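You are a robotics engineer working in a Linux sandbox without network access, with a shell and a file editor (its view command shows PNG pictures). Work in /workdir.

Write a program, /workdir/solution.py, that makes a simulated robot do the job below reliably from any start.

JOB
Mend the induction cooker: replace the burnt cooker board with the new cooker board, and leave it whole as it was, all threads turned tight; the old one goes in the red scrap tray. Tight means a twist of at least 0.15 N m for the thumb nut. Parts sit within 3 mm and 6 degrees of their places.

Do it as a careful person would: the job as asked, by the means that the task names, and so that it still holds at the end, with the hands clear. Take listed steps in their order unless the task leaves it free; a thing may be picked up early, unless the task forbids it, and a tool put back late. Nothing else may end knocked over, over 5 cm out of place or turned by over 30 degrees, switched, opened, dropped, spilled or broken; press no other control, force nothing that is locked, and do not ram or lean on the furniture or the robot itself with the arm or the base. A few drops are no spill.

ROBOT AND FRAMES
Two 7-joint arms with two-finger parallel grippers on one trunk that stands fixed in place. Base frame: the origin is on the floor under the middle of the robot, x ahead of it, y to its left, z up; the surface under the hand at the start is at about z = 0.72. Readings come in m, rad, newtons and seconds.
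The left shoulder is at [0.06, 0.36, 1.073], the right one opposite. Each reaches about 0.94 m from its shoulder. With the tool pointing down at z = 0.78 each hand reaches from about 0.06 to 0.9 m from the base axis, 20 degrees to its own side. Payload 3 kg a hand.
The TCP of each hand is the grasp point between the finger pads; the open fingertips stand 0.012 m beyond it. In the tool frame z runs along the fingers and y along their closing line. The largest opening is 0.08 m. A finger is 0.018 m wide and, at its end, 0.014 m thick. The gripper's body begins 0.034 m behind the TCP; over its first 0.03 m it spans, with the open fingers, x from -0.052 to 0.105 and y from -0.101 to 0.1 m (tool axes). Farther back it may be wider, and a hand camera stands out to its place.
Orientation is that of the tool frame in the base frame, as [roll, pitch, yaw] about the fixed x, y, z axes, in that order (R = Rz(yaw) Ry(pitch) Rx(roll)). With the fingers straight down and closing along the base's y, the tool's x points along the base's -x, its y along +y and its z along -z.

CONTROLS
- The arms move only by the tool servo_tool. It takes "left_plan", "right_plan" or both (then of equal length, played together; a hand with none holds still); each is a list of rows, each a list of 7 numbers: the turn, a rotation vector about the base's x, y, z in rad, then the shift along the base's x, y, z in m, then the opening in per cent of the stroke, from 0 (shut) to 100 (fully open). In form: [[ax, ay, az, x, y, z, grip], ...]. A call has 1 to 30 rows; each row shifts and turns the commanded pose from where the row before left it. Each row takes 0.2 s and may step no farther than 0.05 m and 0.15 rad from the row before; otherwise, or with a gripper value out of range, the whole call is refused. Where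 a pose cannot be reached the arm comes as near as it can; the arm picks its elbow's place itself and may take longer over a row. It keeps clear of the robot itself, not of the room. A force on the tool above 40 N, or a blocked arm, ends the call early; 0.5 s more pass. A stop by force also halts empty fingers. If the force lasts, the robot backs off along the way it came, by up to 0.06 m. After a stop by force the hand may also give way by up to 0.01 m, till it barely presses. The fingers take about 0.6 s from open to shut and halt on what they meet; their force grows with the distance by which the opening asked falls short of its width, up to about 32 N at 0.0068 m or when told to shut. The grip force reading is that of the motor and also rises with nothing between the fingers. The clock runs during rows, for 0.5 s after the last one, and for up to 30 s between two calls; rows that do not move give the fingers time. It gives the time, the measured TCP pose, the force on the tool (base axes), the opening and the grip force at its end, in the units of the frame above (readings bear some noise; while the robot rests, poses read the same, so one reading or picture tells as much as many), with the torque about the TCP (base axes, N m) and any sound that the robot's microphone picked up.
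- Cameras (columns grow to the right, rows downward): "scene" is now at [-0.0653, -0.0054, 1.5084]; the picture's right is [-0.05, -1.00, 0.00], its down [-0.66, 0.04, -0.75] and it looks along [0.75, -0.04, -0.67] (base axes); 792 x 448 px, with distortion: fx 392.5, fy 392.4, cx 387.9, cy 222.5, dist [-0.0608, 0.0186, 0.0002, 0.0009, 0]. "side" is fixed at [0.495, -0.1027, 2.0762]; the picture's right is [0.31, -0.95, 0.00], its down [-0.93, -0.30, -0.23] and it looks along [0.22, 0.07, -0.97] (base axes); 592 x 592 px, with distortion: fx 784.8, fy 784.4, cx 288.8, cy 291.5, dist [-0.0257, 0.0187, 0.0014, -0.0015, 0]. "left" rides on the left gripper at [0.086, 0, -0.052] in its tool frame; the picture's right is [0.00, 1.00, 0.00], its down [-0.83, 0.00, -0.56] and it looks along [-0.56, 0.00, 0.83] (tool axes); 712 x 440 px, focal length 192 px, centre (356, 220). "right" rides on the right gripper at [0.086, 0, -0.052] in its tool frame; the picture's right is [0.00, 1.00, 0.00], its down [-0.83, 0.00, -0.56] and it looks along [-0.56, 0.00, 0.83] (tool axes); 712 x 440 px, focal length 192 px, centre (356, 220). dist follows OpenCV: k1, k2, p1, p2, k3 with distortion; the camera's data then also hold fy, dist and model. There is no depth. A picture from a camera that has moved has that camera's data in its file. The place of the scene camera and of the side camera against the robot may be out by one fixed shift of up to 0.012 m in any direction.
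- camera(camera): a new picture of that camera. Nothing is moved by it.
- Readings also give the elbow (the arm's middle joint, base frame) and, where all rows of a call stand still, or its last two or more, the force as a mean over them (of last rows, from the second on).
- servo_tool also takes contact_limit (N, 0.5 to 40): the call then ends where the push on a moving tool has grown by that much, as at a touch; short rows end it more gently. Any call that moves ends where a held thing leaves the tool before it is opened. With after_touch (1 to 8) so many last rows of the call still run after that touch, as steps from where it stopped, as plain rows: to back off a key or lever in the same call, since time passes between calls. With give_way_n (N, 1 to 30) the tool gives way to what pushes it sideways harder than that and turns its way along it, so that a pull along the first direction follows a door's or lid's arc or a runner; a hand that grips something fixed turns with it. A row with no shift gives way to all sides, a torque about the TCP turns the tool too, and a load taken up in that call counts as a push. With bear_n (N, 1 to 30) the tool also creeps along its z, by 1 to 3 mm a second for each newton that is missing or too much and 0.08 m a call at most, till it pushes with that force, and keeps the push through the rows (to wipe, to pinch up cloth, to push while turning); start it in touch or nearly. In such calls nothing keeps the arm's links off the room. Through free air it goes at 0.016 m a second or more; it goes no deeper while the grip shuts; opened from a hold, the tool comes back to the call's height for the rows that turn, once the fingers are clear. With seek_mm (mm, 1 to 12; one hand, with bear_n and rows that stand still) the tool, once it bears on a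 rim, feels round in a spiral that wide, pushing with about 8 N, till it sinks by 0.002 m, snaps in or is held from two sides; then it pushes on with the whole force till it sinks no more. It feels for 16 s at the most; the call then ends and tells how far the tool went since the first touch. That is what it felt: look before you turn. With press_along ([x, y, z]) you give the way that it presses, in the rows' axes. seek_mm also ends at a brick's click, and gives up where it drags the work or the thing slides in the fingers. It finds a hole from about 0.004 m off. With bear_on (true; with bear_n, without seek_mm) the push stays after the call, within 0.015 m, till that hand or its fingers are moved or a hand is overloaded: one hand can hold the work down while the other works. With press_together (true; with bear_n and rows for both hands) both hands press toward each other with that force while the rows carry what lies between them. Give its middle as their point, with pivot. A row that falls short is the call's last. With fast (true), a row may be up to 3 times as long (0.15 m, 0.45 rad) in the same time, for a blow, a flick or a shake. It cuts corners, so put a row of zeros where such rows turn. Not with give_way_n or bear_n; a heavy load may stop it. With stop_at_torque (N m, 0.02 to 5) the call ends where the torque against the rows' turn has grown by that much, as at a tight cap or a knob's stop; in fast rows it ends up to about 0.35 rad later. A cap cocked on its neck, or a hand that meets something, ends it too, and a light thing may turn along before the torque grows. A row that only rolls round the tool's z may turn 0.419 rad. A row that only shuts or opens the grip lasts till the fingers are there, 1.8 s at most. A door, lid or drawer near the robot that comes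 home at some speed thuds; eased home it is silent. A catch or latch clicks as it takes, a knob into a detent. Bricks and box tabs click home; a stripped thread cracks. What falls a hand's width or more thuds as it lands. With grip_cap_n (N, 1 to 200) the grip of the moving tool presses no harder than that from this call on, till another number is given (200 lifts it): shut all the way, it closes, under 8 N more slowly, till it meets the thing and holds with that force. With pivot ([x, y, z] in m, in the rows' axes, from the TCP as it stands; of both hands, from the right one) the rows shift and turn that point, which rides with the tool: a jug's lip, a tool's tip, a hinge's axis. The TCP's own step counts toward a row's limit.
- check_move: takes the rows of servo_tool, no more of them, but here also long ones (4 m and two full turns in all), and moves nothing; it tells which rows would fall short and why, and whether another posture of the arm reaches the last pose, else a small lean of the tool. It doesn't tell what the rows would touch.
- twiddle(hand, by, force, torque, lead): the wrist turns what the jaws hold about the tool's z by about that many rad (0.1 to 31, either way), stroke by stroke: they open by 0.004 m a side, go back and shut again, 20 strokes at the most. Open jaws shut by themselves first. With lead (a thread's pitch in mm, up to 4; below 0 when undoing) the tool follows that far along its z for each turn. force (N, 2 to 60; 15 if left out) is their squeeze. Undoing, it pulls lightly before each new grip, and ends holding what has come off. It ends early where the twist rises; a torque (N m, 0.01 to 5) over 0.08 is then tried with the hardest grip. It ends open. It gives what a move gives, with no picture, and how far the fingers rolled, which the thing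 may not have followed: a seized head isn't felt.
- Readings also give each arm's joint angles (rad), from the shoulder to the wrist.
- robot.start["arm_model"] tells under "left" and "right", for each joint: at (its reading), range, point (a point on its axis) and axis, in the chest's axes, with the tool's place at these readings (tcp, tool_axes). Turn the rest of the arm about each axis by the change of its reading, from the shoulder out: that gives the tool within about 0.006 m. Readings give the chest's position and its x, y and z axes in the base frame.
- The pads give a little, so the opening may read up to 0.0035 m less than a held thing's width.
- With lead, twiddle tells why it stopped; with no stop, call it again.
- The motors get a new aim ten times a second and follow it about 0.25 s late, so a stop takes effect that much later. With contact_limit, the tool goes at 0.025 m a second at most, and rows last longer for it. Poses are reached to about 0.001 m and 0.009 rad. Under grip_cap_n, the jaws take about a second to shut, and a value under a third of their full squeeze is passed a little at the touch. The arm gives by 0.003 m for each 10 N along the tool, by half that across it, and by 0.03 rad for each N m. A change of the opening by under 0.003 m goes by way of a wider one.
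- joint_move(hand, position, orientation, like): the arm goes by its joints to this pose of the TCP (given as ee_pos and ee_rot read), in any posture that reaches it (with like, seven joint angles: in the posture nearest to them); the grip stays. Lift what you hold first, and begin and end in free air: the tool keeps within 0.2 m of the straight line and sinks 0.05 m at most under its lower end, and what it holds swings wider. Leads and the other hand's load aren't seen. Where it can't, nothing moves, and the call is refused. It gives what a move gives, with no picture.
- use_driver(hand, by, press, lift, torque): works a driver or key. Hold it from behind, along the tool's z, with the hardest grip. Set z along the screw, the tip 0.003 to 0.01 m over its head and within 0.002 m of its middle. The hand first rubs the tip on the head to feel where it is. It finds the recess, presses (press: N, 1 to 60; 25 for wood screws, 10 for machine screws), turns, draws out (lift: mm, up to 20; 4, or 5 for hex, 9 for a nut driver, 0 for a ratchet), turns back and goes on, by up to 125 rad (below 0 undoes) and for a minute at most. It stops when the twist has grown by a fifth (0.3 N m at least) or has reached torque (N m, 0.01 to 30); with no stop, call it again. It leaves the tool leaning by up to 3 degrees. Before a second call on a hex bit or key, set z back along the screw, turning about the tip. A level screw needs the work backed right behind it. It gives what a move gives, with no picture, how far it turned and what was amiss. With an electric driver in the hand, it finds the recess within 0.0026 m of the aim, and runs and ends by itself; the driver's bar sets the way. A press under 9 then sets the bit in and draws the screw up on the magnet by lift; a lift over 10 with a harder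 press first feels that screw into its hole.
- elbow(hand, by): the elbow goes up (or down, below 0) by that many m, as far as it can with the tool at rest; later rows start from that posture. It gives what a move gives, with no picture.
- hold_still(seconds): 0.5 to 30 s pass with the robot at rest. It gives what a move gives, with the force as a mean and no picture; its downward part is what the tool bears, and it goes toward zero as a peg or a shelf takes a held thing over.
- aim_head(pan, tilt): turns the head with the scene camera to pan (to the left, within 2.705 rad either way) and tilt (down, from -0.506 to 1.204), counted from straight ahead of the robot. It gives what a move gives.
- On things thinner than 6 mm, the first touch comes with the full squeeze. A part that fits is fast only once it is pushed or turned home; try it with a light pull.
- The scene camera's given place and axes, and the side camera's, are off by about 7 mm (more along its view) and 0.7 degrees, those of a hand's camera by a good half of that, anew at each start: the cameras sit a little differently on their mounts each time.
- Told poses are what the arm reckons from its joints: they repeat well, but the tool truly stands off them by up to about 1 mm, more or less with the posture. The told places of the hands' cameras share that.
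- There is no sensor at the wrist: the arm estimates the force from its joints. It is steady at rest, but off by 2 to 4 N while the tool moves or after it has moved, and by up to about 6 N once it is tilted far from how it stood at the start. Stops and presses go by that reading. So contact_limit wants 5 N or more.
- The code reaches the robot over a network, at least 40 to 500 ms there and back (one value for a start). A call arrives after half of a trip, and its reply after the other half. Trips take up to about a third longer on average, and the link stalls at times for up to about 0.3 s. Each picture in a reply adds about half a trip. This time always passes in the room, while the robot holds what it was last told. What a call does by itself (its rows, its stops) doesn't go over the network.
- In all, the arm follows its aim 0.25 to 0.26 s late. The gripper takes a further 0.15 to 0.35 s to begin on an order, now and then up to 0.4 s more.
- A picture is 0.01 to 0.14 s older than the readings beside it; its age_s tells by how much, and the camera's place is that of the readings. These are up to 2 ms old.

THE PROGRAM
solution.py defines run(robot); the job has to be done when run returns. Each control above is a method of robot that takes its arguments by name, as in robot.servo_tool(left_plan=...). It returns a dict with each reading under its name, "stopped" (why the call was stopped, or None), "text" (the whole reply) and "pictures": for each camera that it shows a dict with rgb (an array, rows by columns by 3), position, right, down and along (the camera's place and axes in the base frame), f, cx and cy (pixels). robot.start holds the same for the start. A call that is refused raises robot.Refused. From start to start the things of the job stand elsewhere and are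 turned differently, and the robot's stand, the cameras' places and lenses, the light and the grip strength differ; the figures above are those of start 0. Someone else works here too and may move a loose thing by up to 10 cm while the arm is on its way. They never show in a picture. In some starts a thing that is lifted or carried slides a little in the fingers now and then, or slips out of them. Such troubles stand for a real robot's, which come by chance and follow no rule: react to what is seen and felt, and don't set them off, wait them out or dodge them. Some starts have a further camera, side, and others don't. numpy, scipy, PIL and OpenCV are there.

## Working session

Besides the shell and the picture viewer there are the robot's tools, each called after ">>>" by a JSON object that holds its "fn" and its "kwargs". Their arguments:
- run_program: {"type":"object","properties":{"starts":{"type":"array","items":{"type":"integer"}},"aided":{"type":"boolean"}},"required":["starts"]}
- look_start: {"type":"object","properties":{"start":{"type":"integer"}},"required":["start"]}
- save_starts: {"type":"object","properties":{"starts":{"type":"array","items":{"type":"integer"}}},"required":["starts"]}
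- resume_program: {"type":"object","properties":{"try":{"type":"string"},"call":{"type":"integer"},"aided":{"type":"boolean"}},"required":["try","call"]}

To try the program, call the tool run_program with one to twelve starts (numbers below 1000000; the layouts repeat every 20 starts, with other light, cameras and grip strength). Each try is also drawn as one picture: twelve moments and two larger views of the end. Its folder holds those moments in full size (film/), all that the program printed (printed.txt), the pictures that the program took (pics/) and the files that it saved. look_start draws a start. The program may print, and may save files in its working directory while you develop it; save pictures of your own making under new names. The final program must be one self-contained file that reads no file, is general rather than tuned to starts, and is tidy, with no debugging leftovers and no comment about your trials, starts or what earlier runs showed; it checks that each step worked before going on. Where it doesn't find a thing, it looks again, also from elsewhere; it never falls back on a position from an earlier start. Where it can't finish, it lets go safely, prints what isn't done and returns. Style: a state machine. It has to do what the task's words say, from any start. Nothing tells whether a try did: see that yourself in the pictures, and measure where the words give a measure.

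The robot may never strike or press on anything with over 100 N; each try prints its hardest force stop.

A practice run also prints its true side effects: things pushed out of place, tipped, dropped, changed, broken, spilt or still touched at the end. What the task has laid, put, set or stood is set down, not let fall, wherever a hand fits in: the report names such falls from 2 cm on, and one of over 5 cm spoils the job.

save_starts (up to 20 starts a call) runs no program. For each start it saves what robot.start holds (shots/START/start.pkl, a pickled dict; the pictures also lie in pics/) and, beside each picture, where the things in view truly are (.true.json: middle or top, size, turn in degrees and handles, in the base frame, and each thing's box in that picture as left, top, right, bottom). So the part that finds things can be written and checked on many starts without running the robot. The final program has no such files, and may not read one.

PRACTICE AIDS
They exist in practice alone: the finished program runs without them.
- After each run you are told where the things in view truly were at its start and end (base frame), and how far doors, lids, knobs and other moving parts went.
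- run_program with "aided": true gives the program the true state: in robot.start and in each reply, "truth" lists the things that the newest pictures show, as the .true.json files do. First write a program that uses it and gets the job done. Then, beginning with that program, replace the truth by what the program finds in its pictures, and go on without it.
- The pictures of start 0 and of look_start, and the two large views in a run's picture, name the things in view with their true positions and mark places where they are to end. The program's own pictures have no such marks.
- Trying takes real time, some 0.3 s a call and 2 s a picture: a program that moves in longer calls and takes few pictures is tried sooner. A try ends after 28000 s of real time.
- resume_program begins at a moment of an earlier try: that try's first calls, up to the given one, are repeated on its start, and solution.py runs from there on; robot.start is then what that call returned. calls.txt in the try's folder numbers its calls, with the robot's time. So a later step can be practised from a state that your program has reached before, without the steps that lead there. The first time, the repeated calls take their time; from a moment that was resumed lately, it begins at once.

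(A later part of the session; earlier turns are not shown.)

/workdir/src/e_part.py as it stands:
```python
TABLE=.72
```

```bash
cd /workdir; cat src/c_parts.py src/d_vision.py
```

```text
# All parts have x away from the robot and z up when they are in their places.
STUDS = np.array([(63.2, -79, 0), (-82.1, 0, 0), (63.2, 79, 0)]) * MM
NUT_SEATS = STUDS + UP * 44 * MM
COIL_SEAT = np.array([12, 0, 38]) * MM
BOARD_SEAT = np.array([70, 0, 10]) * MM
COOKER_HALF = np.array([135, 120]) * MM
FRONT_WALL = np.array([-133.5, 0, 0]) * MM


def cooker_shape():
    shape = Shape()
    shape.rectangle((-135.3, 135.3), (-120.3, 120.3), 30, BRIGHT, step=8, corner=20)
    shape.rectangle((-132.2, 132.2), (-117.1, 117.1), 30, DARK, step=8, corner=17)
    for sign in (-1, 1):
        shape.box(sorted((sign * 132.6, sign * 134.6)), (-110, 110), (0, 29.5))
        shape.box((-125, 125), sorted((sign * 117.6, sign * 119.6)), (0, 29.5))
    shape.circle(-45.1, 60.1, 25.6, 40, DARK, drop=18.6, step=5)  # fan
    shape.circle(-45.1, 60.1, 25.1, 11.1, BRIGHT)
    shape.cylinder(-45.1, 60.1, 39, (7, 24.5))
    for y in -36.1 - 7.01 * np.arange(10):  # vent slots
        for sign in (-1, 1):
            shape.line((-45.1 + 25 * sign, y - 1, 7.1), (-45.1 + 25 * sign, y + 1, 7.1), (sign, 0, 0), DARK)
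            shape.line((-66, y + 1.45 * sign, 7.1), (-24, y + 1.45 * sign, 7.1), (0, sign, 0), DARK, step=20)
    shape.rectangle((-126, -104.4), (-94.9, 94.9), 15.5, YELLOW, step=7)  # control strip
    shape.rectangle((-122.9, -109.5), (-18, 18), 21.3, DARK, drop=5.8)
    shape.box((-122.4, -110), (-17.5, 17.5), (15, 20.8))
    shape.box((-125.5, -105), (-94.5, 94.5), (7, 15))
    for x, y, _ in STUDS / MM:
        shape.cylinder(x, y, 7, (0, 38))
        shape.cylinder(x, y, 2.5, (38, 51))
    return shape


def coil_shape():
    shape = Shape()
    shape.circle(0, 0, 7.2, 72.8, COPPER, step=8)
    shape.circle(0, 0, 4, 76.9, DARK, drop=2.7, step=8)
    for angle in np.radians(range(30, 360, 60)):  # spokes
        along, across = rotation(UP * angle).T[:2]
        for sign in (-1, 1):
            start = sign * 1.7 * across + 8.7 * UP
            shape.line(start + 24 * along, start + 68 * along, sign * across, -COPPER, drop=1.5, step=6)
    for x, y, _ in (STUDS - COIL_SEAT) / MM:  # lugs
        angle = math.atan2(y, x)
        along, across = rotation(UP * angle).T[:2]
        shape.circle(x, y, 6.2, 11, DARK, drop=5.3, step=2, arc=math.degrees(angle) + np.array([-120, 120]))
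        shape.cylinder(x, y, 10.4, (1.5, 5.7))
        for sign in (-1, 1):
            start = sign * 8.6 * across + 6.2 * UP
            shape.line(start + 78 * along, start + 86 * along, sign * across, DARK, drop=5.3, step=3)
    for y in (-35, 35):  # ends of the leads
        shape.cylinder(99, y, 4, (1, 4))
    for radius, top in ((76, 3.5), (72, 6.7), (13, 21)):
        shape.cylinder(0, 0, radius, (1.8, top))
    return shape


def nut_shape():
    shape = Shape()
    for z, radius in ((14.6, 10.9), (5.2, 10.9), (0.2, 6.5)):
        shape.circle(0, 0, z, radius, ANY, step=2.5)
    for z in (14.8, 0):
        shape.circle(0, 0, z, 3.0, DARK, step=1)
    shape.cylinder(0, 0, 10.4, (5.6, 14.4))
    shape.cylinder(0, 0, 6, (0.4, 5.6))
    return shape


def board_shape(colour):
    shape = Shape()
    shape.rectangle((-50.3, 50.3), (-65.4, 65.4), 1.7, colour, corner=2)
    for x, y in ((22, -56.2), (-41.1, 56.2)):
        shape.circle(x, y, 1.7, 2.7, colour, step=2, hole=True)
    for x in 4.78 * np.arange(-4, 5):  # fins of the heat sink
        for sign in (-1, 1):
            shape.line((x + 1.1 * sign, -24, 24.2), (x + 1.1 * sign, 24, 24.2), (sign, 0, 0), BRIGHT, step=24)
            shape.line((x - 0.5, 25.4 * sign, 24.2), (x + 0.5, 25.4 * sign, 24.2), (0, sign, 0), BRIGHT)
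    shape.box((-20, 20), (-26, 26), (0, 23.7))
    for xs, ys, top, tint in (((-31.2, -5.3), (-58.6, -45.9), 17.7, COPPER), ((10.6, 38.7), (43.1, 56.9), 22.5, DARK)):
        shape.rectangle(xs, ys, top, tint, drop=top - 1.7, step=3)  # block capacitors
        shape.box(np.add(xs, (0.5, -0.5)), np.add(ys, (0.5, -0.5)), (0, top - 0.5))
    for x, y, radius, top in ((41, -35, 3, 28), (41, 35, 3, 28), (-12, 51, 11, 9), (-40, -37, 4, 12), (-40, -48, 4, 12)):
        shape.cylinder(x, y, radius, (0, top))
    return shape


def tray_shape():
    shape = Shape()
    shape.rectangle((-80, 80), (-100, 100), 22, RED, corner=15)
    for sign in (-1, 1):
        shape.box(sorted((sign * 77, sign * 79)), (-90, 90), (0, 21))
        shape.box((-70, 70), sorted((sign * 97, sign * 99)), (0, 21))
    return shape


def whole_shape():
    """The cooker with its coil and nuts in place."""
    shape = cooker_shape()
    shape.include(coil_shape(), COIL_SEAT)
    for seat in NUT_SEATS:
        shape.include(nut_shape(), seat)
    return shape


def hand_blocks(opening):
    """Corners of the convex blocks that cover the gripper, in the tool frame."""
    blocks = [[(x, y, z) for x in (-50, 25) for y in (-100, 100) for z in (-60, -37)]]
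    for sign in (-1, 1):
        inner = opening / 2 / MM
        blocks.append([(x, sign * (inner + y), z) for x in (-8.5, 8.5) for y in (0.5, 14) for z in (-6, 10)])
        blocks.append([(x, sign * (inner + y), z) for x in (-9, 10)
                       for y, z in ((9, -5), (14, -5), (16, -38), (31, -38), (31, -27))])
    return [np.array(block) * MM for block in blocks]


# ------------------------------------------------------------------ vision

CELL = 2 * MM
GRID = np.dstack(np.meshgrid(np.arange(0.4, 1.06, CELL), np.arange(-0.75, 0.75, CELL), indexing="ij"))


class View:
    """A picture with the pose of its camera and, for a hand camera, of the tool."""

    def __init__(self, picture, mount=np.eye(4), camera_in_tool=None, opening=0.0):
        axes = np.column_stack([picture[name] for name in ("right", "down", "along")])
        self.told = frame(Rotation.from_matrix(axes).as_matrix(), picture["position"])
        self.pose = self.told @ mount
        self.focal = np.array([picture["f"], picture.get("fy", picture["f"])], float)
        self.centre = np.array([picture["cx"], picture["cy"]], float)
        rgb = np.asarray(picture["rgb"], np.float32)
        if any(picture.get("dist", ())):
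            lens = np.column_stack([np.diag([*self.focal, 0])[:, :2], [*self.centre, 1]])
            rgb = cv2.undistort(rgb, lens, np.array(picture["dist"], float))
        self.rgb = cv2.GaussianBlur(rgb, (0, 0), 0.6)
        self.clear = np.zeros(rgb.shape[:2], np.uint8)
        self.clear[4:-4, 4:-4] = 1
        self.opening = opening
        self.tool = None if camera_in_tool is None else self.told @ inverse(camera_in_tool)
        if self.tool is not None:
            for corners in hand_blocks(opening):
                outline = cv2.convexHull(np.int32(self.project(carry(self.tool, corners))))
                cv2.fillConvexPoly(self.clear, outline, 0)
                cv2.polylines(self.clear, [outline], True, 0, 5)

    def pixels(self, local):
        return self.centre + self.focal * local[..., :2] / np.maximum(local[..., 2:], 0.005)

    def project(self, points):
        return self.pixels(carry(inverse(self.pose), points))

    def colours(self, pixels, image=None):
        """Interpolated values at a two-dimensional array of pixel places."""
        image = self.rgb if image is None else image
        return cv2.remap(image, np.float32(pixels), None, cv2.INTER_LINEAR)

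    def shows(self, pixels):
        limit = np.array(self.clear.shape[::-1]) - 1
        index = np.clip(np.rint(pixels), 0, limit).astype(int)
        return self.clear[index[..., 1], index[..., 0]] > 0

    def from_above(self, z):
        """The colours at the points of GRID on a level plane, and which of them are in view."""
        points = np.dstack([GRID, np.full(GRID.shape[:2], z)])
        pixels = self.project(points)
        return self.colours(pixels), self.shows(pixels) & ((points - self.pose[:3, 3]) @ self.pose[:3, 2] > 0.02)

    def cells(self, has_colour, z):
        """Which points of GRID, on a level plane, are seen in a colour."""
        colours, shown = self.from_above(z)
        mask = np.uint8(has_colour(*np.moveaxis(colours + 4.0, 2, 0)) & shown)
        return cv2.morphologyEx(mask, cv2.MORPH_CLOSE, np.ones((3, 3), np.uint8))

    def edges(self, shape, pose, others=()):
        """The visible edge points of a part, with their pixels, outward normals and colours."""
        eye = carry(inverse(pose), self.pose[:3, 3])
        top, foot, along, outward, colour = np.split(shape.edges, 5, axis=1)
        points = np.where(((eye - top) * outward).sum(1, keepdims=True) > 0, foot, top)
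        world = carry(pose, points)
        pixels = self.project(world)
        tangent = self.project(carry(pose, points + 0.2 * MM * along)) - pixels
        normal = tangent[:, ::-1] * (1, -1) / (np.linalg.norm(tangent, axis=1, keepdims=True) + 1e-9)
        aside = self.project(carry(pose, points + 0.2 * MM * outward)) - pixels
        normal *= np.sign((normal * aside).sum(1, keepdims=True))
        seen = ~shape.hides(points, eye) & ((world - self.pose[:3, 3]) @ self.pose[:3, 2] > 0.015)
        seen &= self.shows(pixels)
        for other, other_pose in others:
            back = inverse(other_pose)
            seen &= ~other.hides(carry(back, world), carry(back, self.pose[:3, 3]))
        return points[seen], pixels[seen], normal[seen], colour[seen]

    def match(self, shape, pose, reach, others=()):
        """Where each visible edge point is found along its normal, within `reach` pixels."""
        points, pixels, normal, colour = self.edges(shape, pose, others)
        if not len(points):
            return points, pixels, normal, np.zeros(0)
        steps = np.arange(-reach - 1.5, reach + 1.6, 0.5)
        profile = self.colours(pixels[:, None] + steps[:, None] * normal[:, None])
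        slope = excess(profile[:, :-4] - profile[:, 4:], colour[:, None])
        contrast = (slope / (profile[:, 2:-2].mean(2) + 25.0))[:, 1:-1]
        before, middle, after = slope[:, :-2], slope[:, 1:-1], slope[:, 2:]
        offsets = steps[3:-3]
        merit = np.sqrt(np.clip(contrast, 0, 0.6)) * np.exp(-0.5 * (offsets / reach) ** 2)
        best = np.argmax(merit * (middle >= before) * (middle > after), axis=1)
        pick = np.arange(len(best)), best
        bend = np.minimum(before[pick] - 2 * middle[pick] + after[pick], -1e-6)
        offset = offsets[best] + 0.25 * np.clip((before[pick] - after[pick]) / bend, -1, 1)
        is_peak = (middle[pick] >= before[pick]) & (middle[pick] > after[pick])
        weight = is_peak * np.clip((contrast[pick] - 0.03) / 0.12, 0, 1)
        return points, pixels + offset[:, None] * normal, normal, weight


def adjust(place, spread, reaches):
    """Finds the parameters for which shapes agree best with the edges in their views.

    place(parameters) lists (view, camera pose, shape, part pose, other parts);
    spread is how far each parameter may be from zero. Returns the parameters and, for
    each entry, how many edge points were in view and how many of them agree.
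    """
    spread = np.asarray(spread, float)
    free = np.flatnonzero(spread)
    values = np.zeros(len(spread))

    def misses(trial):
        return np.concatenate([((view.pixels(carry(inverse(camera) @ pose, points)) - found) * normal).sum(1)
                               for (view, camera, _, pose, _), (points, found, normal, _)
                               in zip(place(trial), matches)])

    for reach in reaches:
        matches = []
        for view, camera, shape, pose, others in place(values):
            view.pose = camera
            matches.append(view.match(shape, pose, reach, others))
        strength = np.concatenate([match[3] for match in matches])
        miss = misses(values)
        slopes = np.column_stack([(misses(values + 1e-5 * row) - miss) / 1e-5 for row in np.eye(len(values))[free]])
        step = np.zeros(len(free))
        for _ in range(6):
            weight = strength / (1 + ((miss + slopes @ step) / (0.3 * reach)) ** 2) ** 1.5
            system = slopes.T @ (slopes * weight[:, None]) + np.diag(spread[free] ** -2)
            step = -np.linalg.solve(system, slopes.T @ (weight * miss) + values[free] / spread[free] ** 2)
        values[free] += step
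    agree = strength * (np.abs(misses(values)) < 0.9)
    ends = np.cumsum([len(match[3]) for match in matches])[:-1]
    return values, np.array([(len(part), part.sum()) for part in np.split(agree, ends)])


def refine(views, shape, pose, spread, others=(), reaches=(5, 4, 3, 2, 2, 1.5)):
    """The pose of a part near the given one, and the share of its edges that bear it out."""
    def place(step):
        return [(view, view.pose, shape, nudged(pose, step), others) for view in views]

    step, counts = adjust(place, spread, reaches)
    seen, agree = counts.sum(0)
    return nudged(pose, step), agree / max(seen, 0.15 * len(shape.edges) * len(views))


def square(radius, step):
    """Level shifts that fill a square."""
    line = np.arange(-round(radius / step), round(radius / step) + 1) * step
    return np.array([(x, y, 0.0) for x in line for y in line])


def search(views, shape, poses, shifts, step, others=()):
    """Each pose with the shift that puts most contrast on its edges, the best poses first.

    `step` is how far the best of these may still be from the truth.
    """
    scores = np.zeros((len(poses), len(shifts)))
    for view in views:
        scale = view.focal[0] * step / np.linalg.norm(poses[0][:3, 3] + shifts.mean(0) - view.pose[:3, 3])
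        soft = cv2.GaussianBlur(view.rgb, (0, 0), max(0.5, 0.5 * scale))
        for score, pose in zip(scores, poses):
            points, _, normal, colour = view.edges(shape, pose, others)
            if len(points) > 0.1 * len(shape.edges):
                pixels = view.project(carry(pose, points) + shifts[:, None])
                inner, outer = (view.colours(pixels + side * max(1.0, scale) * normal, soft) for side in (-1, 1))
                contrast = excess(inner - outer, colour) / ((inner + outer).mean(2) / 2 + 25.0)
                score += (np.clip(contrast, -0.1, 0.3) * view.shows(pixels)).mean(1)
    return [level(*shifts[scores[i].argmax()]) @ poses[i] for i in np.argsort(-scores.max(1))]
```

```bash
cd /workdir; cat src/f_arm.py; cat dev/e_part.py
```

```text
# -------------------------------------------------------------------- arms

HAND_CAMERA = frame(np.column_stack([(0, 1, 0), (-0.8269, 0, -0.5624), (-0.5624, 0, 0.8269)]), (0.0865, 0, -0.0517))
REACH = 0.785  # from above the shoulder, with the fingers straight down
WRIST_LENGTH = 0.207
FULL_OPENING = 0.08
EASY_TWIST = 2.1  # to either side of the wrist's easiest yaw
STROKE = 4.0
TRAVEL_Z = TABLE + 0.1


class Setback(Exception):
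    """A step did not work as it should."""


class Arm:
    def __init__(self, robot, name):
        self.robot, self.name = robot, name
        self.side = 1 if name == "left" else -1
        self.shoulder = np.array([0.06, 0.36 * self.side])
        self.mount = np.eye(4)
        self.read(robot.start)
        self.aim, self.opening = self.measured, self.width

    def read(self, reply):
        def reading(name):
            return np.array(reply[f"{self.name}_{name}"], float)

        self.pose = frame(Rotation.from_euler("xyz", reading("ee_rot")).as_matrix(), reading("ee_pos"))
        self.measured = aim_of(self.pose, self.bearing(self.pose[:3, 3]) + self.side * reading("joint angles")[6])
        self.width = float(reading("gripper_width"))
        self.twist = reading("ft_torque")[2]

    def look(self):
        picture = self.robot.camera(camera=self.name)["pictures"][self.name]
        return View(picture, self.mount, HAND_CAMERA, self.width)

    def bearing(self, point):
        return math.atan2(point[1] - self.shoulder[1], point[0] - self.shoulder[0])

    def within_reach(self, point):
        """The nearest place, seen from above, that the fingers reach straight down."""
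        return self.shoulder + (point[:2] - self.shoulder) * min(1.0, REACH / gap(point, self.shoulder))

    def easy_yaw(self, point):
        return self.bearing(point) - 0.25 * self.side

    def stroke_yaws(self, point):
        """The clockwise and the anticlockwise end of a stroke of the wrist."""
        return self.bearing(point) - 0.6 * self.side + np.array([-0.5, 0.5]) * STROKE

    def aim_for(self, pose):
        """The aim for a tool pose, leaning outward as far as the reach demands."""
        aim = aim_of(pose, self.easy_yaw(pose[:3, 3]))
        bearing = self.bearing(aim)
        outward = np.array([math.sin(bearing), -math.cos(bearing)])
        needed = math.asin(np.clip((gap(aim, self.shoulder) - REACH - 5 * MM) / WRIST_LENGTH, -1, 0.6))
        aim[4:] += outward * max(0.0, needed - aim[4:] @ outward)
        return aim

    def strain(self, pose):
        return abs(self.aim_for(pose)[3] - self.easy_yaw(pose[:3, 3]))

    def rows(self, aim=None, opening=None, pace=0.04, turn=0.14):
        """The rows that lead in a straight line from the last aim to this one."""
        start = self.aim
        self.aim = start if aim is None else np.array(aim, float)
        self.opening = self.opening if opening is None else min(opening, FULL_OPENING)
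        change = self.aim - start
        count = math.ceil(max(np.linalg.norm(change[:3]) / pace,
                              (abs(change[3]) + np.linalg.norm(change[4:])) / turn, 0.5) - 1e-6)
        poses = [pose_of(start + change * k / count) for k in range(count + 1)]
        return [[*rotation_vector(b[:3, :3] @ a[:3, :3].T), *(change[:3] / count), 100 * self.opening / FULL_OPENING]
                for a, b in zip(poses, poses[1:])]

    def play(self, rows, **limits):
        """Tells whether one of the limits ended the move. Any other stop is a setback."""
        for first in range(0, len(rows), 30):
            plan = {f"{self.name}_plan": np.array(rows[first:first + 30]).tolist()}
            reply = self.robot.servo_tool(**plan, **limits)
            self.read(reply)
            if reply["stopped"]:
                self.aim = self.measured
                if "asked" not in reply["stopped"]:
                    raise Setback(reply["stopped"].split(";")[0])
                return True
        if np.linalg.norm(self.aim[:3] - self.measured[:3]) > 10 * MM:
            self.aim = self.measured
            raise Setback(f"the {self.name} arm fell short of its aim")
        return False

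    def changed(self, dz=0.0, yaw=None):
        """The present aim, higher by dz and, if given, with another yaw."""
        return np.r_[self.aim[:2], self.aim[2] + dz, self.aim[3] if yaw is None else yaw, self.aim[4:]]

    def rise(self, dz, pace=0.02, **limits):
        return self.play(self.rows(self.changed(dz), pace=pace), **limits)

    def creep(self, angle):
        """Turns the wrist a little and tells the twist on it."""
        self.play(self.rows(self.changed(0.0, self.aim[3] + angle), turn=0.02))
        return self.twist

    def set_jaws(self, opening):
        self.play(self.rows(opening=opening))

    def travel(self, aim, height=TRAVEL_Z, opening=None, pace=0.04):
        """Goes up to the height, over to the place and, if the aim is lower, down to it."""
        rows = self.rows(self.changed(height - self.aim[2]), pace=pace / 2) if self.aim[2] < height - MM else []
        rows += self.rows(np.r_[aim[:2], max(aim[2], height), aim[3:]], opening, pace)
        self.play(rows + (self.rows(aim, pace=pace / 2) if aim[2] < height else []))

    def hover(self, point, z, yaw=None, opening=None):
        place = self.within_reach(point)
        self.travel(np.r_[place, z, self.bearing(place) if yaw is None else yaw, 0, 0], opening=opening)

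    def park(self):
        aim = np.array([0.52, 0.38 * self.side, TABLE + 0.24, 0, 0, 0])
        if not np.allclose(aim, self.aim):
            self.travel(aim)

    def steered(self, view, pose):
        """The aim that takes the tool from where it was in the view to the pose."""
        return self.aim + aim_of(pose, self.aim[3]) - aim_of(view.tool, self.aim[3])

    def descend(self, aim):
        """A short move near things, which must not touch any."""
        if self.play(self.rows(aim, pace=3 * MM, turn=0.05), contact_limit=9):
            raise Setback("the hand met something on its way down")

    def touch_down(self, depth):
        return self.rise(-depth, pace=0.7 * MM, contact_limit=6)


# ------------------------------------------------------------------- parts

TABLE = 0.72
ON_TABLE = np.array([10 * MM, 10 * MM, 0.5 * MM, 0.002, 0.002, 0.1])  # how far a pose may be off
ANY_WAY = np.array([10 * MM, 10 * MM, 10 * MM, 0.1, 0.1, 0.1])
UPRIGHT = np.array([10 * MM, 10 * MM, 3 * MM, 0, 0, 0])
LIKELY, SURE = 0.5, 0.72  # shares of a part's visible edges that are found


def is_copper(r, g, b):
    return (r > 1.5 * g) & (g > 1.15 * b)


def is_green(r, g, b):
    return (g > 1.25 * r) & (g > 1.25 * b)


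def is_red(r, g, b):
    return (r > 1.65 * g) & (b > 0.87 * g)


def is_brass(r, g, b):
    return (r > 0.95 * g) & (r < 1.8 * g) & (g > 1.4 * b)


def is_grey(r, g, b):
    return (r > 0.9 * g) & (r < 1.15 * g) & (b < r)


@dataclass(eq=False)
class Part:
    """A thing of the job: how it looks, how it is held and where it was last seen."""

    name: str
    shape: Shape
    radius: float
    has_colour: Callable
    area: float  # of that colour, from above
    spread: np.ndarray
    look_alikes: tuple = ()  # turns after which it looks much the same
    grip_height: float = 0.0
    grip_width: float = 0.0
    grip_turns: tuple = (0.0,)
    pose: np.ndarray = None
    in_hand: np.ndarray = None

    @property
    def place(self):
        return self.pose[:3, 3]

    def hold(self, turn):
        """The pose of the gripping tool in the part's frame."""
        return pose_of((0, 0, self.grip_height, turn, 0, 0))

    def guesses(self, view, others, anywhere):
        """Groups of poses to try: the last one, those near it, then those at patches of its colour."""
        turning = self.spread[5] > 0
        if self.pose is not None:
            yield [self.pose]
            near = [self.pose @ level(0, 0, 0, yaw) for yaw in ((-0.1, -0.05, 0, 0.05, 0.1) if turning else (0,))]
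            yield search(view, self.shape, near, 12 * MM, 1.5 * MM, others)[:2]
        for z in (TABLE + 5 * MM, TABLE + 35 * MM) if anywhere else ():
            z = TABLE if self.spread is ON_TABLE else z
            for x, y in view.patches(self.has_colour, z + 12 * MM, self.area)[:8]:
                rough = [level(x, y, z)]
                if turning:
                    around = [level(x, y, z, yaw) for yaw in np.radians(range(-180, 180, 8))]
                    rough = search(view, self.shape, around, 48 * MM, 6 * MM, others)[:2]
                for pose in rough:
                    near = [pose @ level(0, 0, dz * self.spread[2], yaw)
                            for dz in (-0.6, 0.6) for yaw in ((-0.06, 0, 0.06) if turning else (0,))]
                    yield search(view, self.shape, near, 9 * MM, 1.5 * MM, others)[:2]

    def find(self, view, others=(), anywhere=True):
        """Takes the part's pose from a picture; tells whether it was recognised."""
        def best_of(best, guesses):
            fits = [refine([view], self.shape, guess, self.spread, others) for guess in guesses]
            return max([best] + [fit for fit in fits if not self.is_taken(fit[0], others)], key=lambda fit: fit[1])

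        best = None, 0.7 * LIKELY
        for tried, guesses in enumerate(self.guesses(view, others, anywhere)):
            best = best_of(best, guesses)
            if best[1] > SURE:
                break
        if best[0] is not None and (tried or self.pose is None):
            tilts = [(0, 0, 0, x, y, 0) for x, y in ((0.1, 0), (-0.1, 0), (0, 0.1), (0, -0.1))]
            best = best_of(best, [best[0] @ nudge(step) for step in tilts if self.spread is ANY_WAY])
            best = best_of(best, [best[0] @ level(0, 0, 0, yaw) for yaw in self.look_alikes if anywhere])
        if best[1] > LIKELY:
            self.pose = best[0]
        return best[1] > LIKELY

    def is_taken(self, pose, others):
        """Whether a twin of this part is known to be there."""
        return any(shape is self.shape and gap(pose[:3, 3], other[:3, 3]) < self.radius for shape, other in others)
```

```bash
cd /workdir; cat dev/g_job.py
```

```text
# --------------------------------------------------------------------- job

CARRY_Z = TABLE + 64 * MM  # underside of a carried part, clear of all on the cooker
PITCH = 1 * MM
ADVANCE = PITCH * STROKE / math.tau
TIGHT = 0.2  # N m, with a margin over the 0.15 asked for
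JAW_ROOM = 14 * MM
TRIES = 6


class State(Enum):
    SURVEY = "find the cooker"
    DRAW_NEAR = "draw the cooker within reach"
    UNDO_NUT = "take off the thumb nuts"
    LIFT_COIL = "lift out the coil"
    SCRAP_BOARD = "put the burnt board in the tray"
    TURN_BOARD = "lay the new board ready"
    SEAT_BOARD = "seat the new board"
    SEAT_COIL = "put the coil back"
    START_NUT = "put the thumb nuts back"
    TIGHTEN_NUT = "turn the thumb nuts tight"
    PUT_BACK = "slide the cooker back to its place"
    DONE = "done"


class Job:
    def __init__(self, robot):
        self.robot = robot
        self.arms = Arm(robot, "right"), Arm(robot, "left")
        self.calibrated = set()
        across = (math.pi / 2, -math.pi / 2)
        board = dict(radius=0.085, spread=ANY_WAY, look_alikes=(math.pi,),
                     grip_height=20 * MM, grip_width=40 * MM, grip_turns=across)
        self.cooker = Part("cooker", cooker_shape(), 0.18, is_grey, 0.04, ON_TABLE)
        self.tray = Part("tray", tray_shape(), 0.12, is_red, 0.03, ON_TABLE)
        self.coil = Part("coil", coil_shape(), 0.11, is_copper, 0.014, ANY_WAY, tuple(np.radians(range(60, 360, 60))),
                         21.5 * MM, 25.5 * MM, (0.0, *across))
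        self.burnt = Part("burnt board", board_shape(BROWN), has_colour=is_brass, area=0.005, **board)
        self.board = Part("new board", board_shape(GREEN), has_colour=is_green, area=0.009, **board)
        shape = nut_shape()
        self.nuts = [Part("thumb nut", shape, 0.011, is_brass, 0.0005, UPRIGHT, (), 16.5 * MM, 21 * MM) for _ in STUDS]
        self.parts = [self.cooker, self.tray, self.coil, self.burnt, self.board, *self.nuts]
        self.seats = {self.coil: COIL_SEAT, self.burnt: BOARD_SEAT, self.board: BOARD_SEAT,
                      **dict(zip(self.nuts, NUT_SEATS))}
        self.mounted = {self.coil, self.burnt, *self.nuts}  # parts that move with the cooker
        self.to_undo, self.to_fit = list(self.nuts), self.nuts[::-1]
        self.home = None  # where the cooker stood
        self.load = None  # arm, part and the pose from which it was taken

    # -- seeing

    def others(self, part):
        return [(other.shape, other.pose) for other in self.parts if other is not part and other.pose is not None]

    def seat(self, part):
        return self.cooker.pose @ level(*self.seats[part])

    def sees(self, view, part, anywhere=True):
        before = part.pose
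        found = part.find(view, self.others(part), anywhere)
        if found and part is self.cooker:
            part.pose = level(*part.place, heading(part.pose))
            for rider in self.mounted:
                rider.pose = part.pose @ inverse(before) @ rider.pose
        return found

    def vantages(self, arm, part):
        """Places from which to look for a part, the most promising first."""
        if part.pose is not None:
            yield part.place, TABLE + 0.12, None
            yield part.place, TABLE + 0.21, None
            yield part.place, TABLE + 0.15, arm.bearing(part.place) - 1.5 * arm.side
        for x, y in ((0.76, 0.28), (0.6, 0.3), (0.62, 0.05), (0.76, 0.0), (0.76, 0.45), (0.6, 0.45)):
            yield np.array([x, y * arm.side]), TABLE + 0.19, None

    def locate(self, arm, part):
        """Looks for a part from one place after another; returns the view that shows it."""
        for point, z, yaw in self.vantages(arm, part):
            arm.hover(point, z, yaw)
            view = arm.look()
            if self.sees(view, part):
                return view
        raise Setback(f"the {part.name} is not to be seen")

    def arm_for(self, point):
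        """The arm nearer to a point, ready for work, with the other one out of the way."""
        arm, other = sorted(self.arms, key=lambda arm: gap(point, arm.shoulder) + 0.03 * arm.side)
        return self.engage(arm)

    def engage(self, arm):
        for other in self.arms:
            if other is not arm:
                other.park()
        if arm not in self.calibrated:
            self.calibrate(arm)
        return arm

    def calibrate(self, arm):
        """Finds how the hand camera sits on its mount, from views all round the cooker."""
        shape = cooker_shape()
        for part in self.mounted - {self.burnt}:
            shape.include(part.shape, self.seats[part])
        middle, views = self.cooker.place - (0.03, 0, 0), []
        for aside, twist in ((0.11, 0.0), (0, -1.2), (0, 0.0), (0, 1.2), (0, 2.4)):
            point = middle + (0, aside * arm.side, 0)
            arm.hover(point, TABLE + 0.11, arm.bearing(point) - twist * arm.side, FULL_OPENING)
            views.append(arm.look())
        self.sees(views[2], self.cooker)
        start = level(*self.cooker.place[:2], TABLE, heading(self.cooker.pose))

        def place(values):
            return [(view, view.told @ nudge(values[:6]), shape, start @ nudge(values[6:]), ()) for view in views]

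        spread = [4 * MM] * 3 + [0.005] * 3 + [10 * MM, 10 * MM, 0, 0, 0, 0.05]
        values, counts = adjust(place, spread, (12, 10, 8, 6, 4, 3, 2, 2, 1.5))
        if np.any(counts[:, 1] < LIKELY * counts[:, 0]):
            raise Setback(f"the views of the {arm.name} camera do not agree")
        arm.mount = nudge(values[:6])
        self.calibrated.add(arm)
        self.sees(arm.look(), self.cooker)

    def free_spot(self, arm, part, room, wish):
        """The bare place on the table nearest to the wished one that has so much room around it."""
        arm.park()
        colours, shown = arm.look().from_above(TABLE)
        colours = cv2.GaussianBlur(colours, (0, 0), 1.0) + 4.0
        own_side = np.linalg.norm(GRID - (0.7, 0.35 * arm.side), axis=2) < 0.25
        ratios = np.log(colours / np.median(colours[shown & own_side], axis=0))
        bare = shown & (np.ptp(ratios, axis=2) < 0.3) & (ratios.mean(2) > -0.75)
        local = carry(inverse(self.cooker.pose), np.dstack([GRID, np.zeros(shown.shape)]))
        bare &= np.any(np.abs(local[..., :2]) > COOKER_HALF + 0.165 - min(room, 0.16) - 0.075, axis=2)
        for other in self.parts[1:]:
            if other is not part and other.pose is not None:
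                bare &= np.linalg.norm(GRID - other.place[:2], axis=2) > other.radius
        clearance = CELL * cv2.distanceTransform(np.uint8(bare), cv2.DIST_L2, 5)
        usable = (clearance > room) & (np.linalg.norm(GRID - arm.shoulder, axis=2) < REACH - 0.03)
        usable &= np.abs((GRID[..., 1] - self.cooker.place[1]) * arm.side - 0.24) < 0.24
        if not usable.any():
            raise Setback(f"there is no room to set the {part.name} down")
        spots = GRID[usable]
        return spots[np.linalg.norm(spots - wish[:2], axis=1).argmin()]

    # -- handling

    def grip_turn(self, arm, part, goal=None):
        """The first way to grip a part that suits the wrist here and at the goal, if any does."""
        for turn in part.grip_turns:
            if all(arm.strain(pose @ part.hold(turn)) < EASY_TWIST for pose in (part.pose, goal) if pose is not None):
                return turn
        return None

    def pick(self, arm, part, turn):
        """Grips a part that was just seen and lifts it."""
        opening = part.grip_width + JAW_ROOM
        for _ in range(4):
            expected = part.pose
            above = arm.aim_for(raised(part.pose @ part.hold(turn), 26 * MM))
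            arm.travel(above, opening=opening)
            view = arm.look()
            if not self.sees(view, part):
                self.locate(arm, part)
            elif np.linalg.norm(part.place - expected[:3, 3]) < 6 * MM:
                break
        else:
            raise Setback(f"the {part.name} does not stay in one place")
        grasp = arm.steered(view, pose_of(arm.aim_for(part.pose @ part.hold(turn))))
        arm.play(arm.rows(np.r_[grasp[:2], arm.aim[2] - 4 * MM, grasp[3:]]))
        arm.descend(grasp)
        arm.set_jaws(0)
        if abs(arm.width - part.grip_width) > 3 * MM:
            raise Setback(f"the fingers missed the {part.name}")
        self.lift(arm, part)

    def lift(self, arm, part):
        self.mounted.discard(part)
        part.in_hand = inverse(arm.pose) @ part.pose
        self.load = arm, part, part.pose
        arm.rise(15 * MM, pace=2 * MM)
        self.check_hold(arm, part, arm.look())

    def check_hold(self, arm, part, view):
        """Measures how a part lies in the fingers."""
        part.pose = view.tool @ part.in_hand
        if arm.width < 0.6 * part.grip_width or not self.sees(view, part, anywhere=False):
            raise Setback(f"the {part.name} is not in the fingers as it should be")
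        part.in_hand = inverse(view.tool) @ part.pose

    def bring(self, arm, part, goal):
        """Carries the held part to above the goal."""
        above = arm.aim_for(raised(goal, CARRY_Z - goal[2, 3]) @ inverse(part.in_hand))
        arm.travel(above, above[2], pace=0.025)

    def line_up(self, arm, part, goal, height):
        """Steers the held part to a height straight above goal(view), by sight."""
        for step in range(6):
            view = arm.look()
            self.check_hold(arm, part, view)
            target = raised(goal(view), height)
            rim = part.radius * np.array([(1, 0, 0), (0, 1, 0), (-1, 0, 0), (0, -1, 0)])
            miss = carry(target, rim) - carry(part.pose, rim)
            if np.linalg.norm(miss[:, :2], axis=1).max() < (0.35 + 0.1 * step) * MM and np.abs(miss).max() < 1.5 * MM:
                return
            aim = arm.steered(view, target @ inverse(part.in_hand))
            if arm.aim[2] - aim[2] > 3 * MM:
                arm.play(arm.rows(np.r_[aim[:2], arm.aim[2], aim[3:]], pace=0.01))
            arm.descend(aim)

    def rest_height(self, arm, part, goal):
        """Lowers the held part till it touches; tells how far above the goal it is then."""
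        part.pose = arm.pose @ part.in_hand
        arm.touch_down(part.place[2] - goal[2, 3] + 5 * MM)
        part.pose = arm.pose @ part.in_hand
        return part.place[2] - goal[2, 3]

    def release(self, arm, part):
        arm.set_jaws(part.grip_width + JAW_ROOM)
        self.load = None
        arm.rise(30 * MM, pace=6 * MM)

    def set_down(self, arm, part, goal):
        """Puts the held part on a flat place and makes sure that it stays there."""
        self.bring(arm, part, goal)
        self.check_hold(arm, part, arm.look())
        aim = arm.aim_for(raised(goal, 6 * MM) @ inverse(part.in_hand))
        aim[2] += part.radius * tilt(pose_of(aim) @ part.in_hand)
        arm.play(arm.rows(np.r_[aim[:2], arm.aim[2], aim[3:]]))
        arm.descend(aim)
        if self.rest_height(arm, part, goal) > aim[2] - pose_of(aim)[2, 3] + 5 * MM + part.radius * tilt(part.pose):
            raise Setback(f"something is in the way of the {part.name}")
        self.release(arm, part)
        if not self.sees(arm.look(), part):
            self.locate(arm, part)

    def seat_by_sight(self, part):
        def goal(view):
            if not self.sees(view, self.cooker, anywhere=False):
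                raise Setback("the cooker is not where it was")
            return self.seat(part)
        return goal

    def insert(self, arm, part, entry):
        """Lowers the held part onto its pins or studs, whose tips are just under `entry`."""
        self.bring(arm, part, self.seat(part))
        for _ in range(5):
            self.line_up(arm, part, self.seat_by_sight(part), entry)
            height = self.rest_height(arm, part, self.seat(part))
            if height < 2 * MM:
                break
            arm.rise(entry - height, pace=2 * MM)
        else:
            raise Setback(f"the {part.name} does not go into its seat")
        self.release(arm, part)
        if not self.is_seated(arm, part):
            raise Setback(f"the {part.name} does not lie in its seat")
        self.mounted.add(part)

    def is_seated(self, arm, part):
        view = self.locate(arm, part)
        if not self.sees(view, self.cooker):
            return False
        error = inverse(self.seat(part)) @ part.pose
        return np.linalg.norm(error[:3, 3]) < 2.5 * MM and np.linalg.norm(rotation_vector(error[:3, :3])) < 0.035

    def slide_cooker(self, distance_left):
        """Moves the cooker along its own length by the front wall till distance_left() is small."""
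        arm = self.engage(self.arms[0])
        for _ in range(4):
            self.locate(arm, self.cooker)
            distance = distance_left()
            if abs(distance) < 6 * MM:
                return
            grasp = arm.aim_for(self.cooker.pose @ pose_of((*FRONT_WALL[:2], 34.5 * MM, math.pi / 2, 0, 0)))
            arm.travel(grasp + np.r_[UP * 20 * MM, 0, 0, 0], opening=18 * MM)
            arm.descend(grasp)
            arm.set_jaws(0)
            if not 1 * MM < arm.width < 6 * MM:
                raise Setback("the fingers missed the cooker's wall")
            shift = np.r_[self.cooker.pose[:3, 0], 0, 0, 0]
            slack = math.copysign(2.5 * MM, distance)
            arm.play(arm.rows(grasp + (distance + slack) * shift, pace=4 * MM) + arm.rows(grasp + distance * shift))
            for part in (self.cooker, *self.mounted):
                part.pose = level(*(distance * shift[:3])) @ part.pose
            arm.set_jaws(18 * MM)
        raise Setback("the cooker does not follow the hand")

    # -- threads

    def centre_on(self, arm, nut, height=0.0):
        """Looks at a nut on its stud, centres the open jaws on it and tells how far it is undone."""
        view = arm.look()
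        if not self.sees(view, self.cooker, anywhere=False):
            raise Setback("the cooker is not where it was")
        seat = self.seat(nut)
        guess = raised(seat, np.clip(nut.place[2] - seat[2, 3], 0, 7 * MM))
        nut.pose, share = refine([view], nut.shape, guess, (0.1 * MM, 0.1 * MM, 5 * MM, 0, 0, 0), self.others(nut))
        if share < LIKELY:
            self.mounted.discard(nut)
            raise Setback("the thumb nut is not on its stud")
        grasp = np.r_[nut.place + UP * (nut.grip_height + height), arm.aim[3], 0, 0]
        arm.descend(np.r_[arm.steered(view, pose_of(grasp))[:3], grasp[3:]])
        return nut.place[2] - seat[2, 3]

    def approach_nut(self, arm, nut, yaw):
        """Brings the open jaws around a nut on its stud; tells how far it is undone."""
        above = np.r_[nut.place + UP * (nut.grip_height + 18 * MM), yaw, 0, 0]
        arm.travel(above, opening=nut.grip_width + 9 * MM)
        self.centre_on(arm, nut, 18 * MM)
        arm.descend(arm.changed(-18 * MM))
        return self.centre_on(arm, nut)

    def regrip(self, arm, nut, yaw, dz):
        """Opens the jaws a little and turns them back round the nut."""
        arm.play(arm.rows(opening=nut.grip_width + 8 * MM) + arm.rows(arm.changed(dz, yaw), turn=0.41))

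    def comes_free(self, arm):
        """Pulls lightly at the gripped nut. A nut on its thread holds the hand back."""
        z = arm.measured[2]
        arm.rise(2.6 * MM, pace=1.3 * MM)
        free = arm.measured[2] - z > 1.7 * MM
        if not free:
            arm.rise(-2.6 * MM)
        return free

    def unscrew(self, arm, nut):
        start, end = arm.stroke_yaws(nut.place)
        undone = self.approach_nut(arm, nut, start)
        for stroke in range(1, 20):
            arm.play(arm.rows(opening=0) + arm.rows(arm.changed(ADVANCE, end), turn=0.41))
            undone += ADVANCE
            nut.pose = raised(nut.pose, ADVANCE)
            if undone > 3 * MM and self.comes_free(arm):
                nut.pose = level(*arm.pose[:3, 3] - UP * nut.grip_height, end)
                return self.lift(arm, nut)
            self.regrip(arm, nut, start, 0.0)
            if stroke % 3 == 0:
                undone = self.centre_on(arm, nut)
        raise Setback("the thumb nut does not come off")

    def start_thread(self, arm, nut):
        """Sets the held nut on its stud and turns it till the thread has taken."""
        end, start = arm.stroke_yaws(self.seat(nut)[:3, 3])
        on_seat = self.seat_by_sight(nut)

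        def goal(view):
            return frame(nut.pose[:3, :3], on_seat(view)[:3, 3])

        self.bring(arm, nut, level(*self.seat(nut)[:3, 3], start) @ frame(FINGERS_DOWN @ nut.in_hand[:3, :3], (0, 0, 0)))
        for _ in range(4):
            self.line_up(arm, nut, goal, 11 * MM)
            self.rest_height(arm, nut, self.seat(nut))
            arm.play(arm.rows(arm.changed(-ADVANCE, end), turn=0.3), stop_at_torque=0.3)
            if not self.comes_free(arm):
                nut.pose = raised(self.seat(nut), 5.5 * MM)
                self.load = None
                self.mounted.add(nut)
                return self.regrip(arm, nut, start, 0.0)
            arm.play(arm.rows(arm.changed(3 * MM)) + arm.rows(arm.changed(0.0, start), turn=0.3))
        raise Setback("the thumb nut does not take on its thread")

    def felt_twist(self, arm):
        """Turns the nut on in small steps till the pads slip; tells the twist that it stood against."""
        def readings(count):
            return np.array([arm.creep(-0.04) for _ in range(count)])

        idle = readings(7).mean()
        arm.set_jaws(0)
        return np.convolve(readings(16) - idle, np.ones(3) / 3, "valid").max()

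    def tighten(self, arm, nut):
        end, start = arm.stroke_yaws(nut.place)
        if gap(arm.aim, nut.place) > 3 * MM or abs(arm.aim[3] - start) > 0.1:
            self.approach_nut(arm, nut, start)
        lowest = self.seat(nut)[2, 3] + nut.grip_height
        resisted, undone, checks = False, 0.0, 0
        for stroke in range(20):
            if stroke % 3 == 0 or resisted or undone < 0.5 * MM:
                undone = self.centre_on(arm, nut)
            z = arm.measured[2]
            if undone < (1.0 * MM if resisted or checks else 0.25 * MM) or stroke > 11:
                checks += 1
                if self.felt_twist(arm) > TIGHT and undone < 1.0 * MM:
                    return self.release(arm, nut)
                if checks > 4:
                    break
            resisted = arm.play(arm.rows(opening=0) + arm.rows(arm.changed(-ADVANCE, end), turn=0.3), stop_at_torque=0.25)
            undone -= ADVANCE
            nut.pose = raised(nut.pose, -ADVANCE)
            self.regrip(arm, nut, start, max(z - ADVANCE, lowest) - arm.measured[2])
        raise Setback("the thumb nut does not get tight")

    # -- states: each does its step, checks it and names the next

    def survey(self):
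        whole = Part("cooker", whole_shape(), 0.18, is_copper, 0.014, ANY_WAY)
        for arm in self.arms:
            arm.park()
        for arm in self.arms:
            for point, z, yaw in self.vantages(arm, whole):
                arm.hover(point * (1, 0.5), z, yaw)
                if whole.find(arm.look()):
                    self.home = self.cooker.pose = level(*whole.place[:2], TABLE, heading(whole.pose))
                    for part in self.mounted:
                        part.pose = self.seat(part)
                    self.engage(arm)
                    return State.DRAW_NEAR
            arm.park()
        raise Setback("the cooker is not to be seen")

    def draw_near(self):
        def too_far():
            x, y, _ = self.seat(self.board)[:3, 3]
            limit = min(arm.shoulder[0] + math.sqrt((REACH - 6 * MM) ** 2 - (y - arm.shoulder[1]) ** 2) for arm in self.arms)
            return min(0.0, limit - x)

        self.slide_cooker(too_far)
        return State.UNDO_NUT

    def undo_nut(self):
        nut = self.to_undo[0]
        arm = self.arm_for(self.seat(nut)[:3, 3])
        spot = self.free_spot(arm, nut, 0.04, self.cooker.place + (-0.05, 0.2 * arm.side, 0))
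        if nut in self.mounted:
            self.locate(arm, self.cooker)
            self.unscrew(arm, nut)
        else:
            self.locate(arm, nut)
            nut.pose = level(*nut.place)
            self.pick(arm, nut, 0.0)
        self.set_down(arm, nut, level(*spot, TABLE))
        self.to_undo.pop(0)
        return State.UNDO_NUT if self.to_undo else State.LIFT_COIL

    def lift_coil(self):
        arm = self.engage(self.arms[1])
        spot = self.free_spot(arm, self.coil, 0.115, self.cooker.place + (-0.03, 0.36, 0))
        self.locate(arm, self.coil)
        self.pick(arm, self.coil, self.grip_turn(arm, self.coil))
        self.set_down(arm, self.coil, level(*spot, TABLE))
        return State.SCRAP_BOARD

    def in_tray(self, arm):
        """The pose for the burnt board: along the tray, in its middle or a little nearer."""
        middle = self.tray.place[:2]
        nearer = arm.within_reach(middle) - middle
        yaw = wrap(2 * heading(self.tray.pose)) / 2
        return level(*(middle + nearer * min(1.0, 15 * MM / (np.linalg.norm(nearer) + 1e-9))), TABLE + 4 * MM, yaw)

    def scrap_board(self):
        arm = self.engage(self.arms[1])
        self.locate(arm, self.tray)
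        self.locate(arm, self.burnt)
        turn = self.grip_turn(arm, self.burnt, self.in_tray(arm))
        self.pick(arm, self.burnt, self.grip_turn(arm, self.burnt) if turn is None else turn)
        for _ in range(3):
            goal = self.in_tray(arm)
            self.bring(arm, self.burnt, goal)
            view = arm.look()
            self.check_hold(arm, self.burnt, view)
            if not self.sees(view, self.tray):
                raise Setback("the tray is not where it was")
            if gap(goal[:3, 3], self.in_tray(arm)[:3, 3]) < 8 * MM:
                break
        self.set_down(arm, self.burnt, self.in_tray(arm))
        if gap(self.burnt.place, self.tray.place) > 0.04 or self.burnt.place[2] > TABLE + 9 * MM:
            raise Setback("the burnt board does not lie in the tray")
        return State.SEAT_BOARD

    def turn_board(self):
        arm = self.engage(self.arms[0])
        spot = self.free_spot(arm, self.board, 0.09, self.cooker.place + (0, -0.3, 0))
        self.locate(arm, self.board)
        if self.grip_turn(arm, self.board, self.seat(self.board)) is not None and gap(self.board.place, arm.shoulder) < REACH + 15 * MM:
            return State.SEAT_BOARD
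        turn = self.grip_turn(arm, self.board)
        self.pick(arm, self.board, turn)
        wanted = min(self.board.grip_turns, key=lambda turn: arm.strain(self.seat(self.board) @ self.board.hold(turn)))
        goal = min((level(*spot, TABLE, yaw) for yaw in np.radians(range(0, 360, 10))),
                   key=lambda pose: max(arm.strain(pose @ self.board.hold(way)) for way in (turn, wanted)))
        self.set_down(arm, self.board, goal)
        return State.SEAT_BOARD

    def seat_board(self):
        arm = self.engage(self.arms[0])
        self.locate(arm, self.cooker)
        self.locate(arm, self.board)
        turn = self.grip_turn(arm, self.board, self.seat(self.board))
        if turn is None or gap(self.board.place, arm.shoulder) > REACH + 15 * MM:
            return State.TURN_BOARD
        self.pick(arm, self.board, turn)
        self.insert(arm, self.board, 14 * MM)
        return State.SEAT_COIL

    def seat_coil(self):
        arm = self.engage(self.arms[1])
        self.locate(arm, self.cooker)
        self.locate(arm, self.coil)
        self.pick(arm, self.coil, self.grip_turn(arm, self.coil, self.seat(self.coil)))
        self.insert(arm, self.coil, 17 * MM)
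        return State.START_NUT

    def start_nut(self):
        nut = self.to_fit[0]
        arm = self.arm_for(self.seat(nut)[:3, 3])
        self.locate(arm, nut)
        nut.pose = level(*nut.place)
        self.pick(arm, nut, 0.0)
        self.start_thread(arm, nut)
        return State.TIGHTEN_NUT

    def tighten_nut(self):
        nut = self.to_fit[0]
        if nut not in self.mounted:
            return State.START_NUT
        self.tighten(self.arm_for(nut.place), nut)
        self.to_fit.pop(0)
        return State.START_NUT if self.to_fit else State.PUT_BACK

    def put_back(self):
        self.slide_cooker(lambda: (self.home[:3, 3] - self.cooker.place) @ self.cooker.pose[:3, 0])
        return State.DONE

    # -- running

    def let_go(self):
        """Leaves the hands empty: a part that is still held goes back to where it was taken from."""
        if self.load:
            arm, part, origin = self.load
            self.load = None
            part.pose = arm.pose @ part.in_hand
            if arm.width < 0.6 * part.grip_width:
                part.pose = level(*part.place[:2], TABLE, heading(part.pose))
            else:
                self.bring(arm, part, origin)
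                self.rest_height(arm, part, origin)
        for arm in self.arms:
            if arm.aim[2] < TRAVEL_Z:
                arm.set_jaws(max(arm.opening, arm.width + 10 * MM))
                arm.rise(TRAVEL_Z - arm.aim[2], pace=0.01)

    def run(self):
        state, setbacks = State.SURVEY, 0
        while state is not State.DONE and setbacks < TRIES:
            try:
                if setbacks:
                    self.let_go()
                state, setbacks = getattr(self, state.name.lower())(), 0
            except (Setback, self.robot.Refused) as trouble:
                setbacks += 1
                print(f"While trying to {state.value}: {trouble}")
        with suppress(Setback, self.robot.Refused):
            self.let_go()
        for arm in self.arms:
            with suppress(Setback, self.robot.Refused):
                arm.park()
        left = [later.value for later in list(State)[list(State).index(state):-1]]
        print("Not done: " + "; ".join(left) if left else "The cooker is mended.")


def run(robot):
    Job(robot).run()
```

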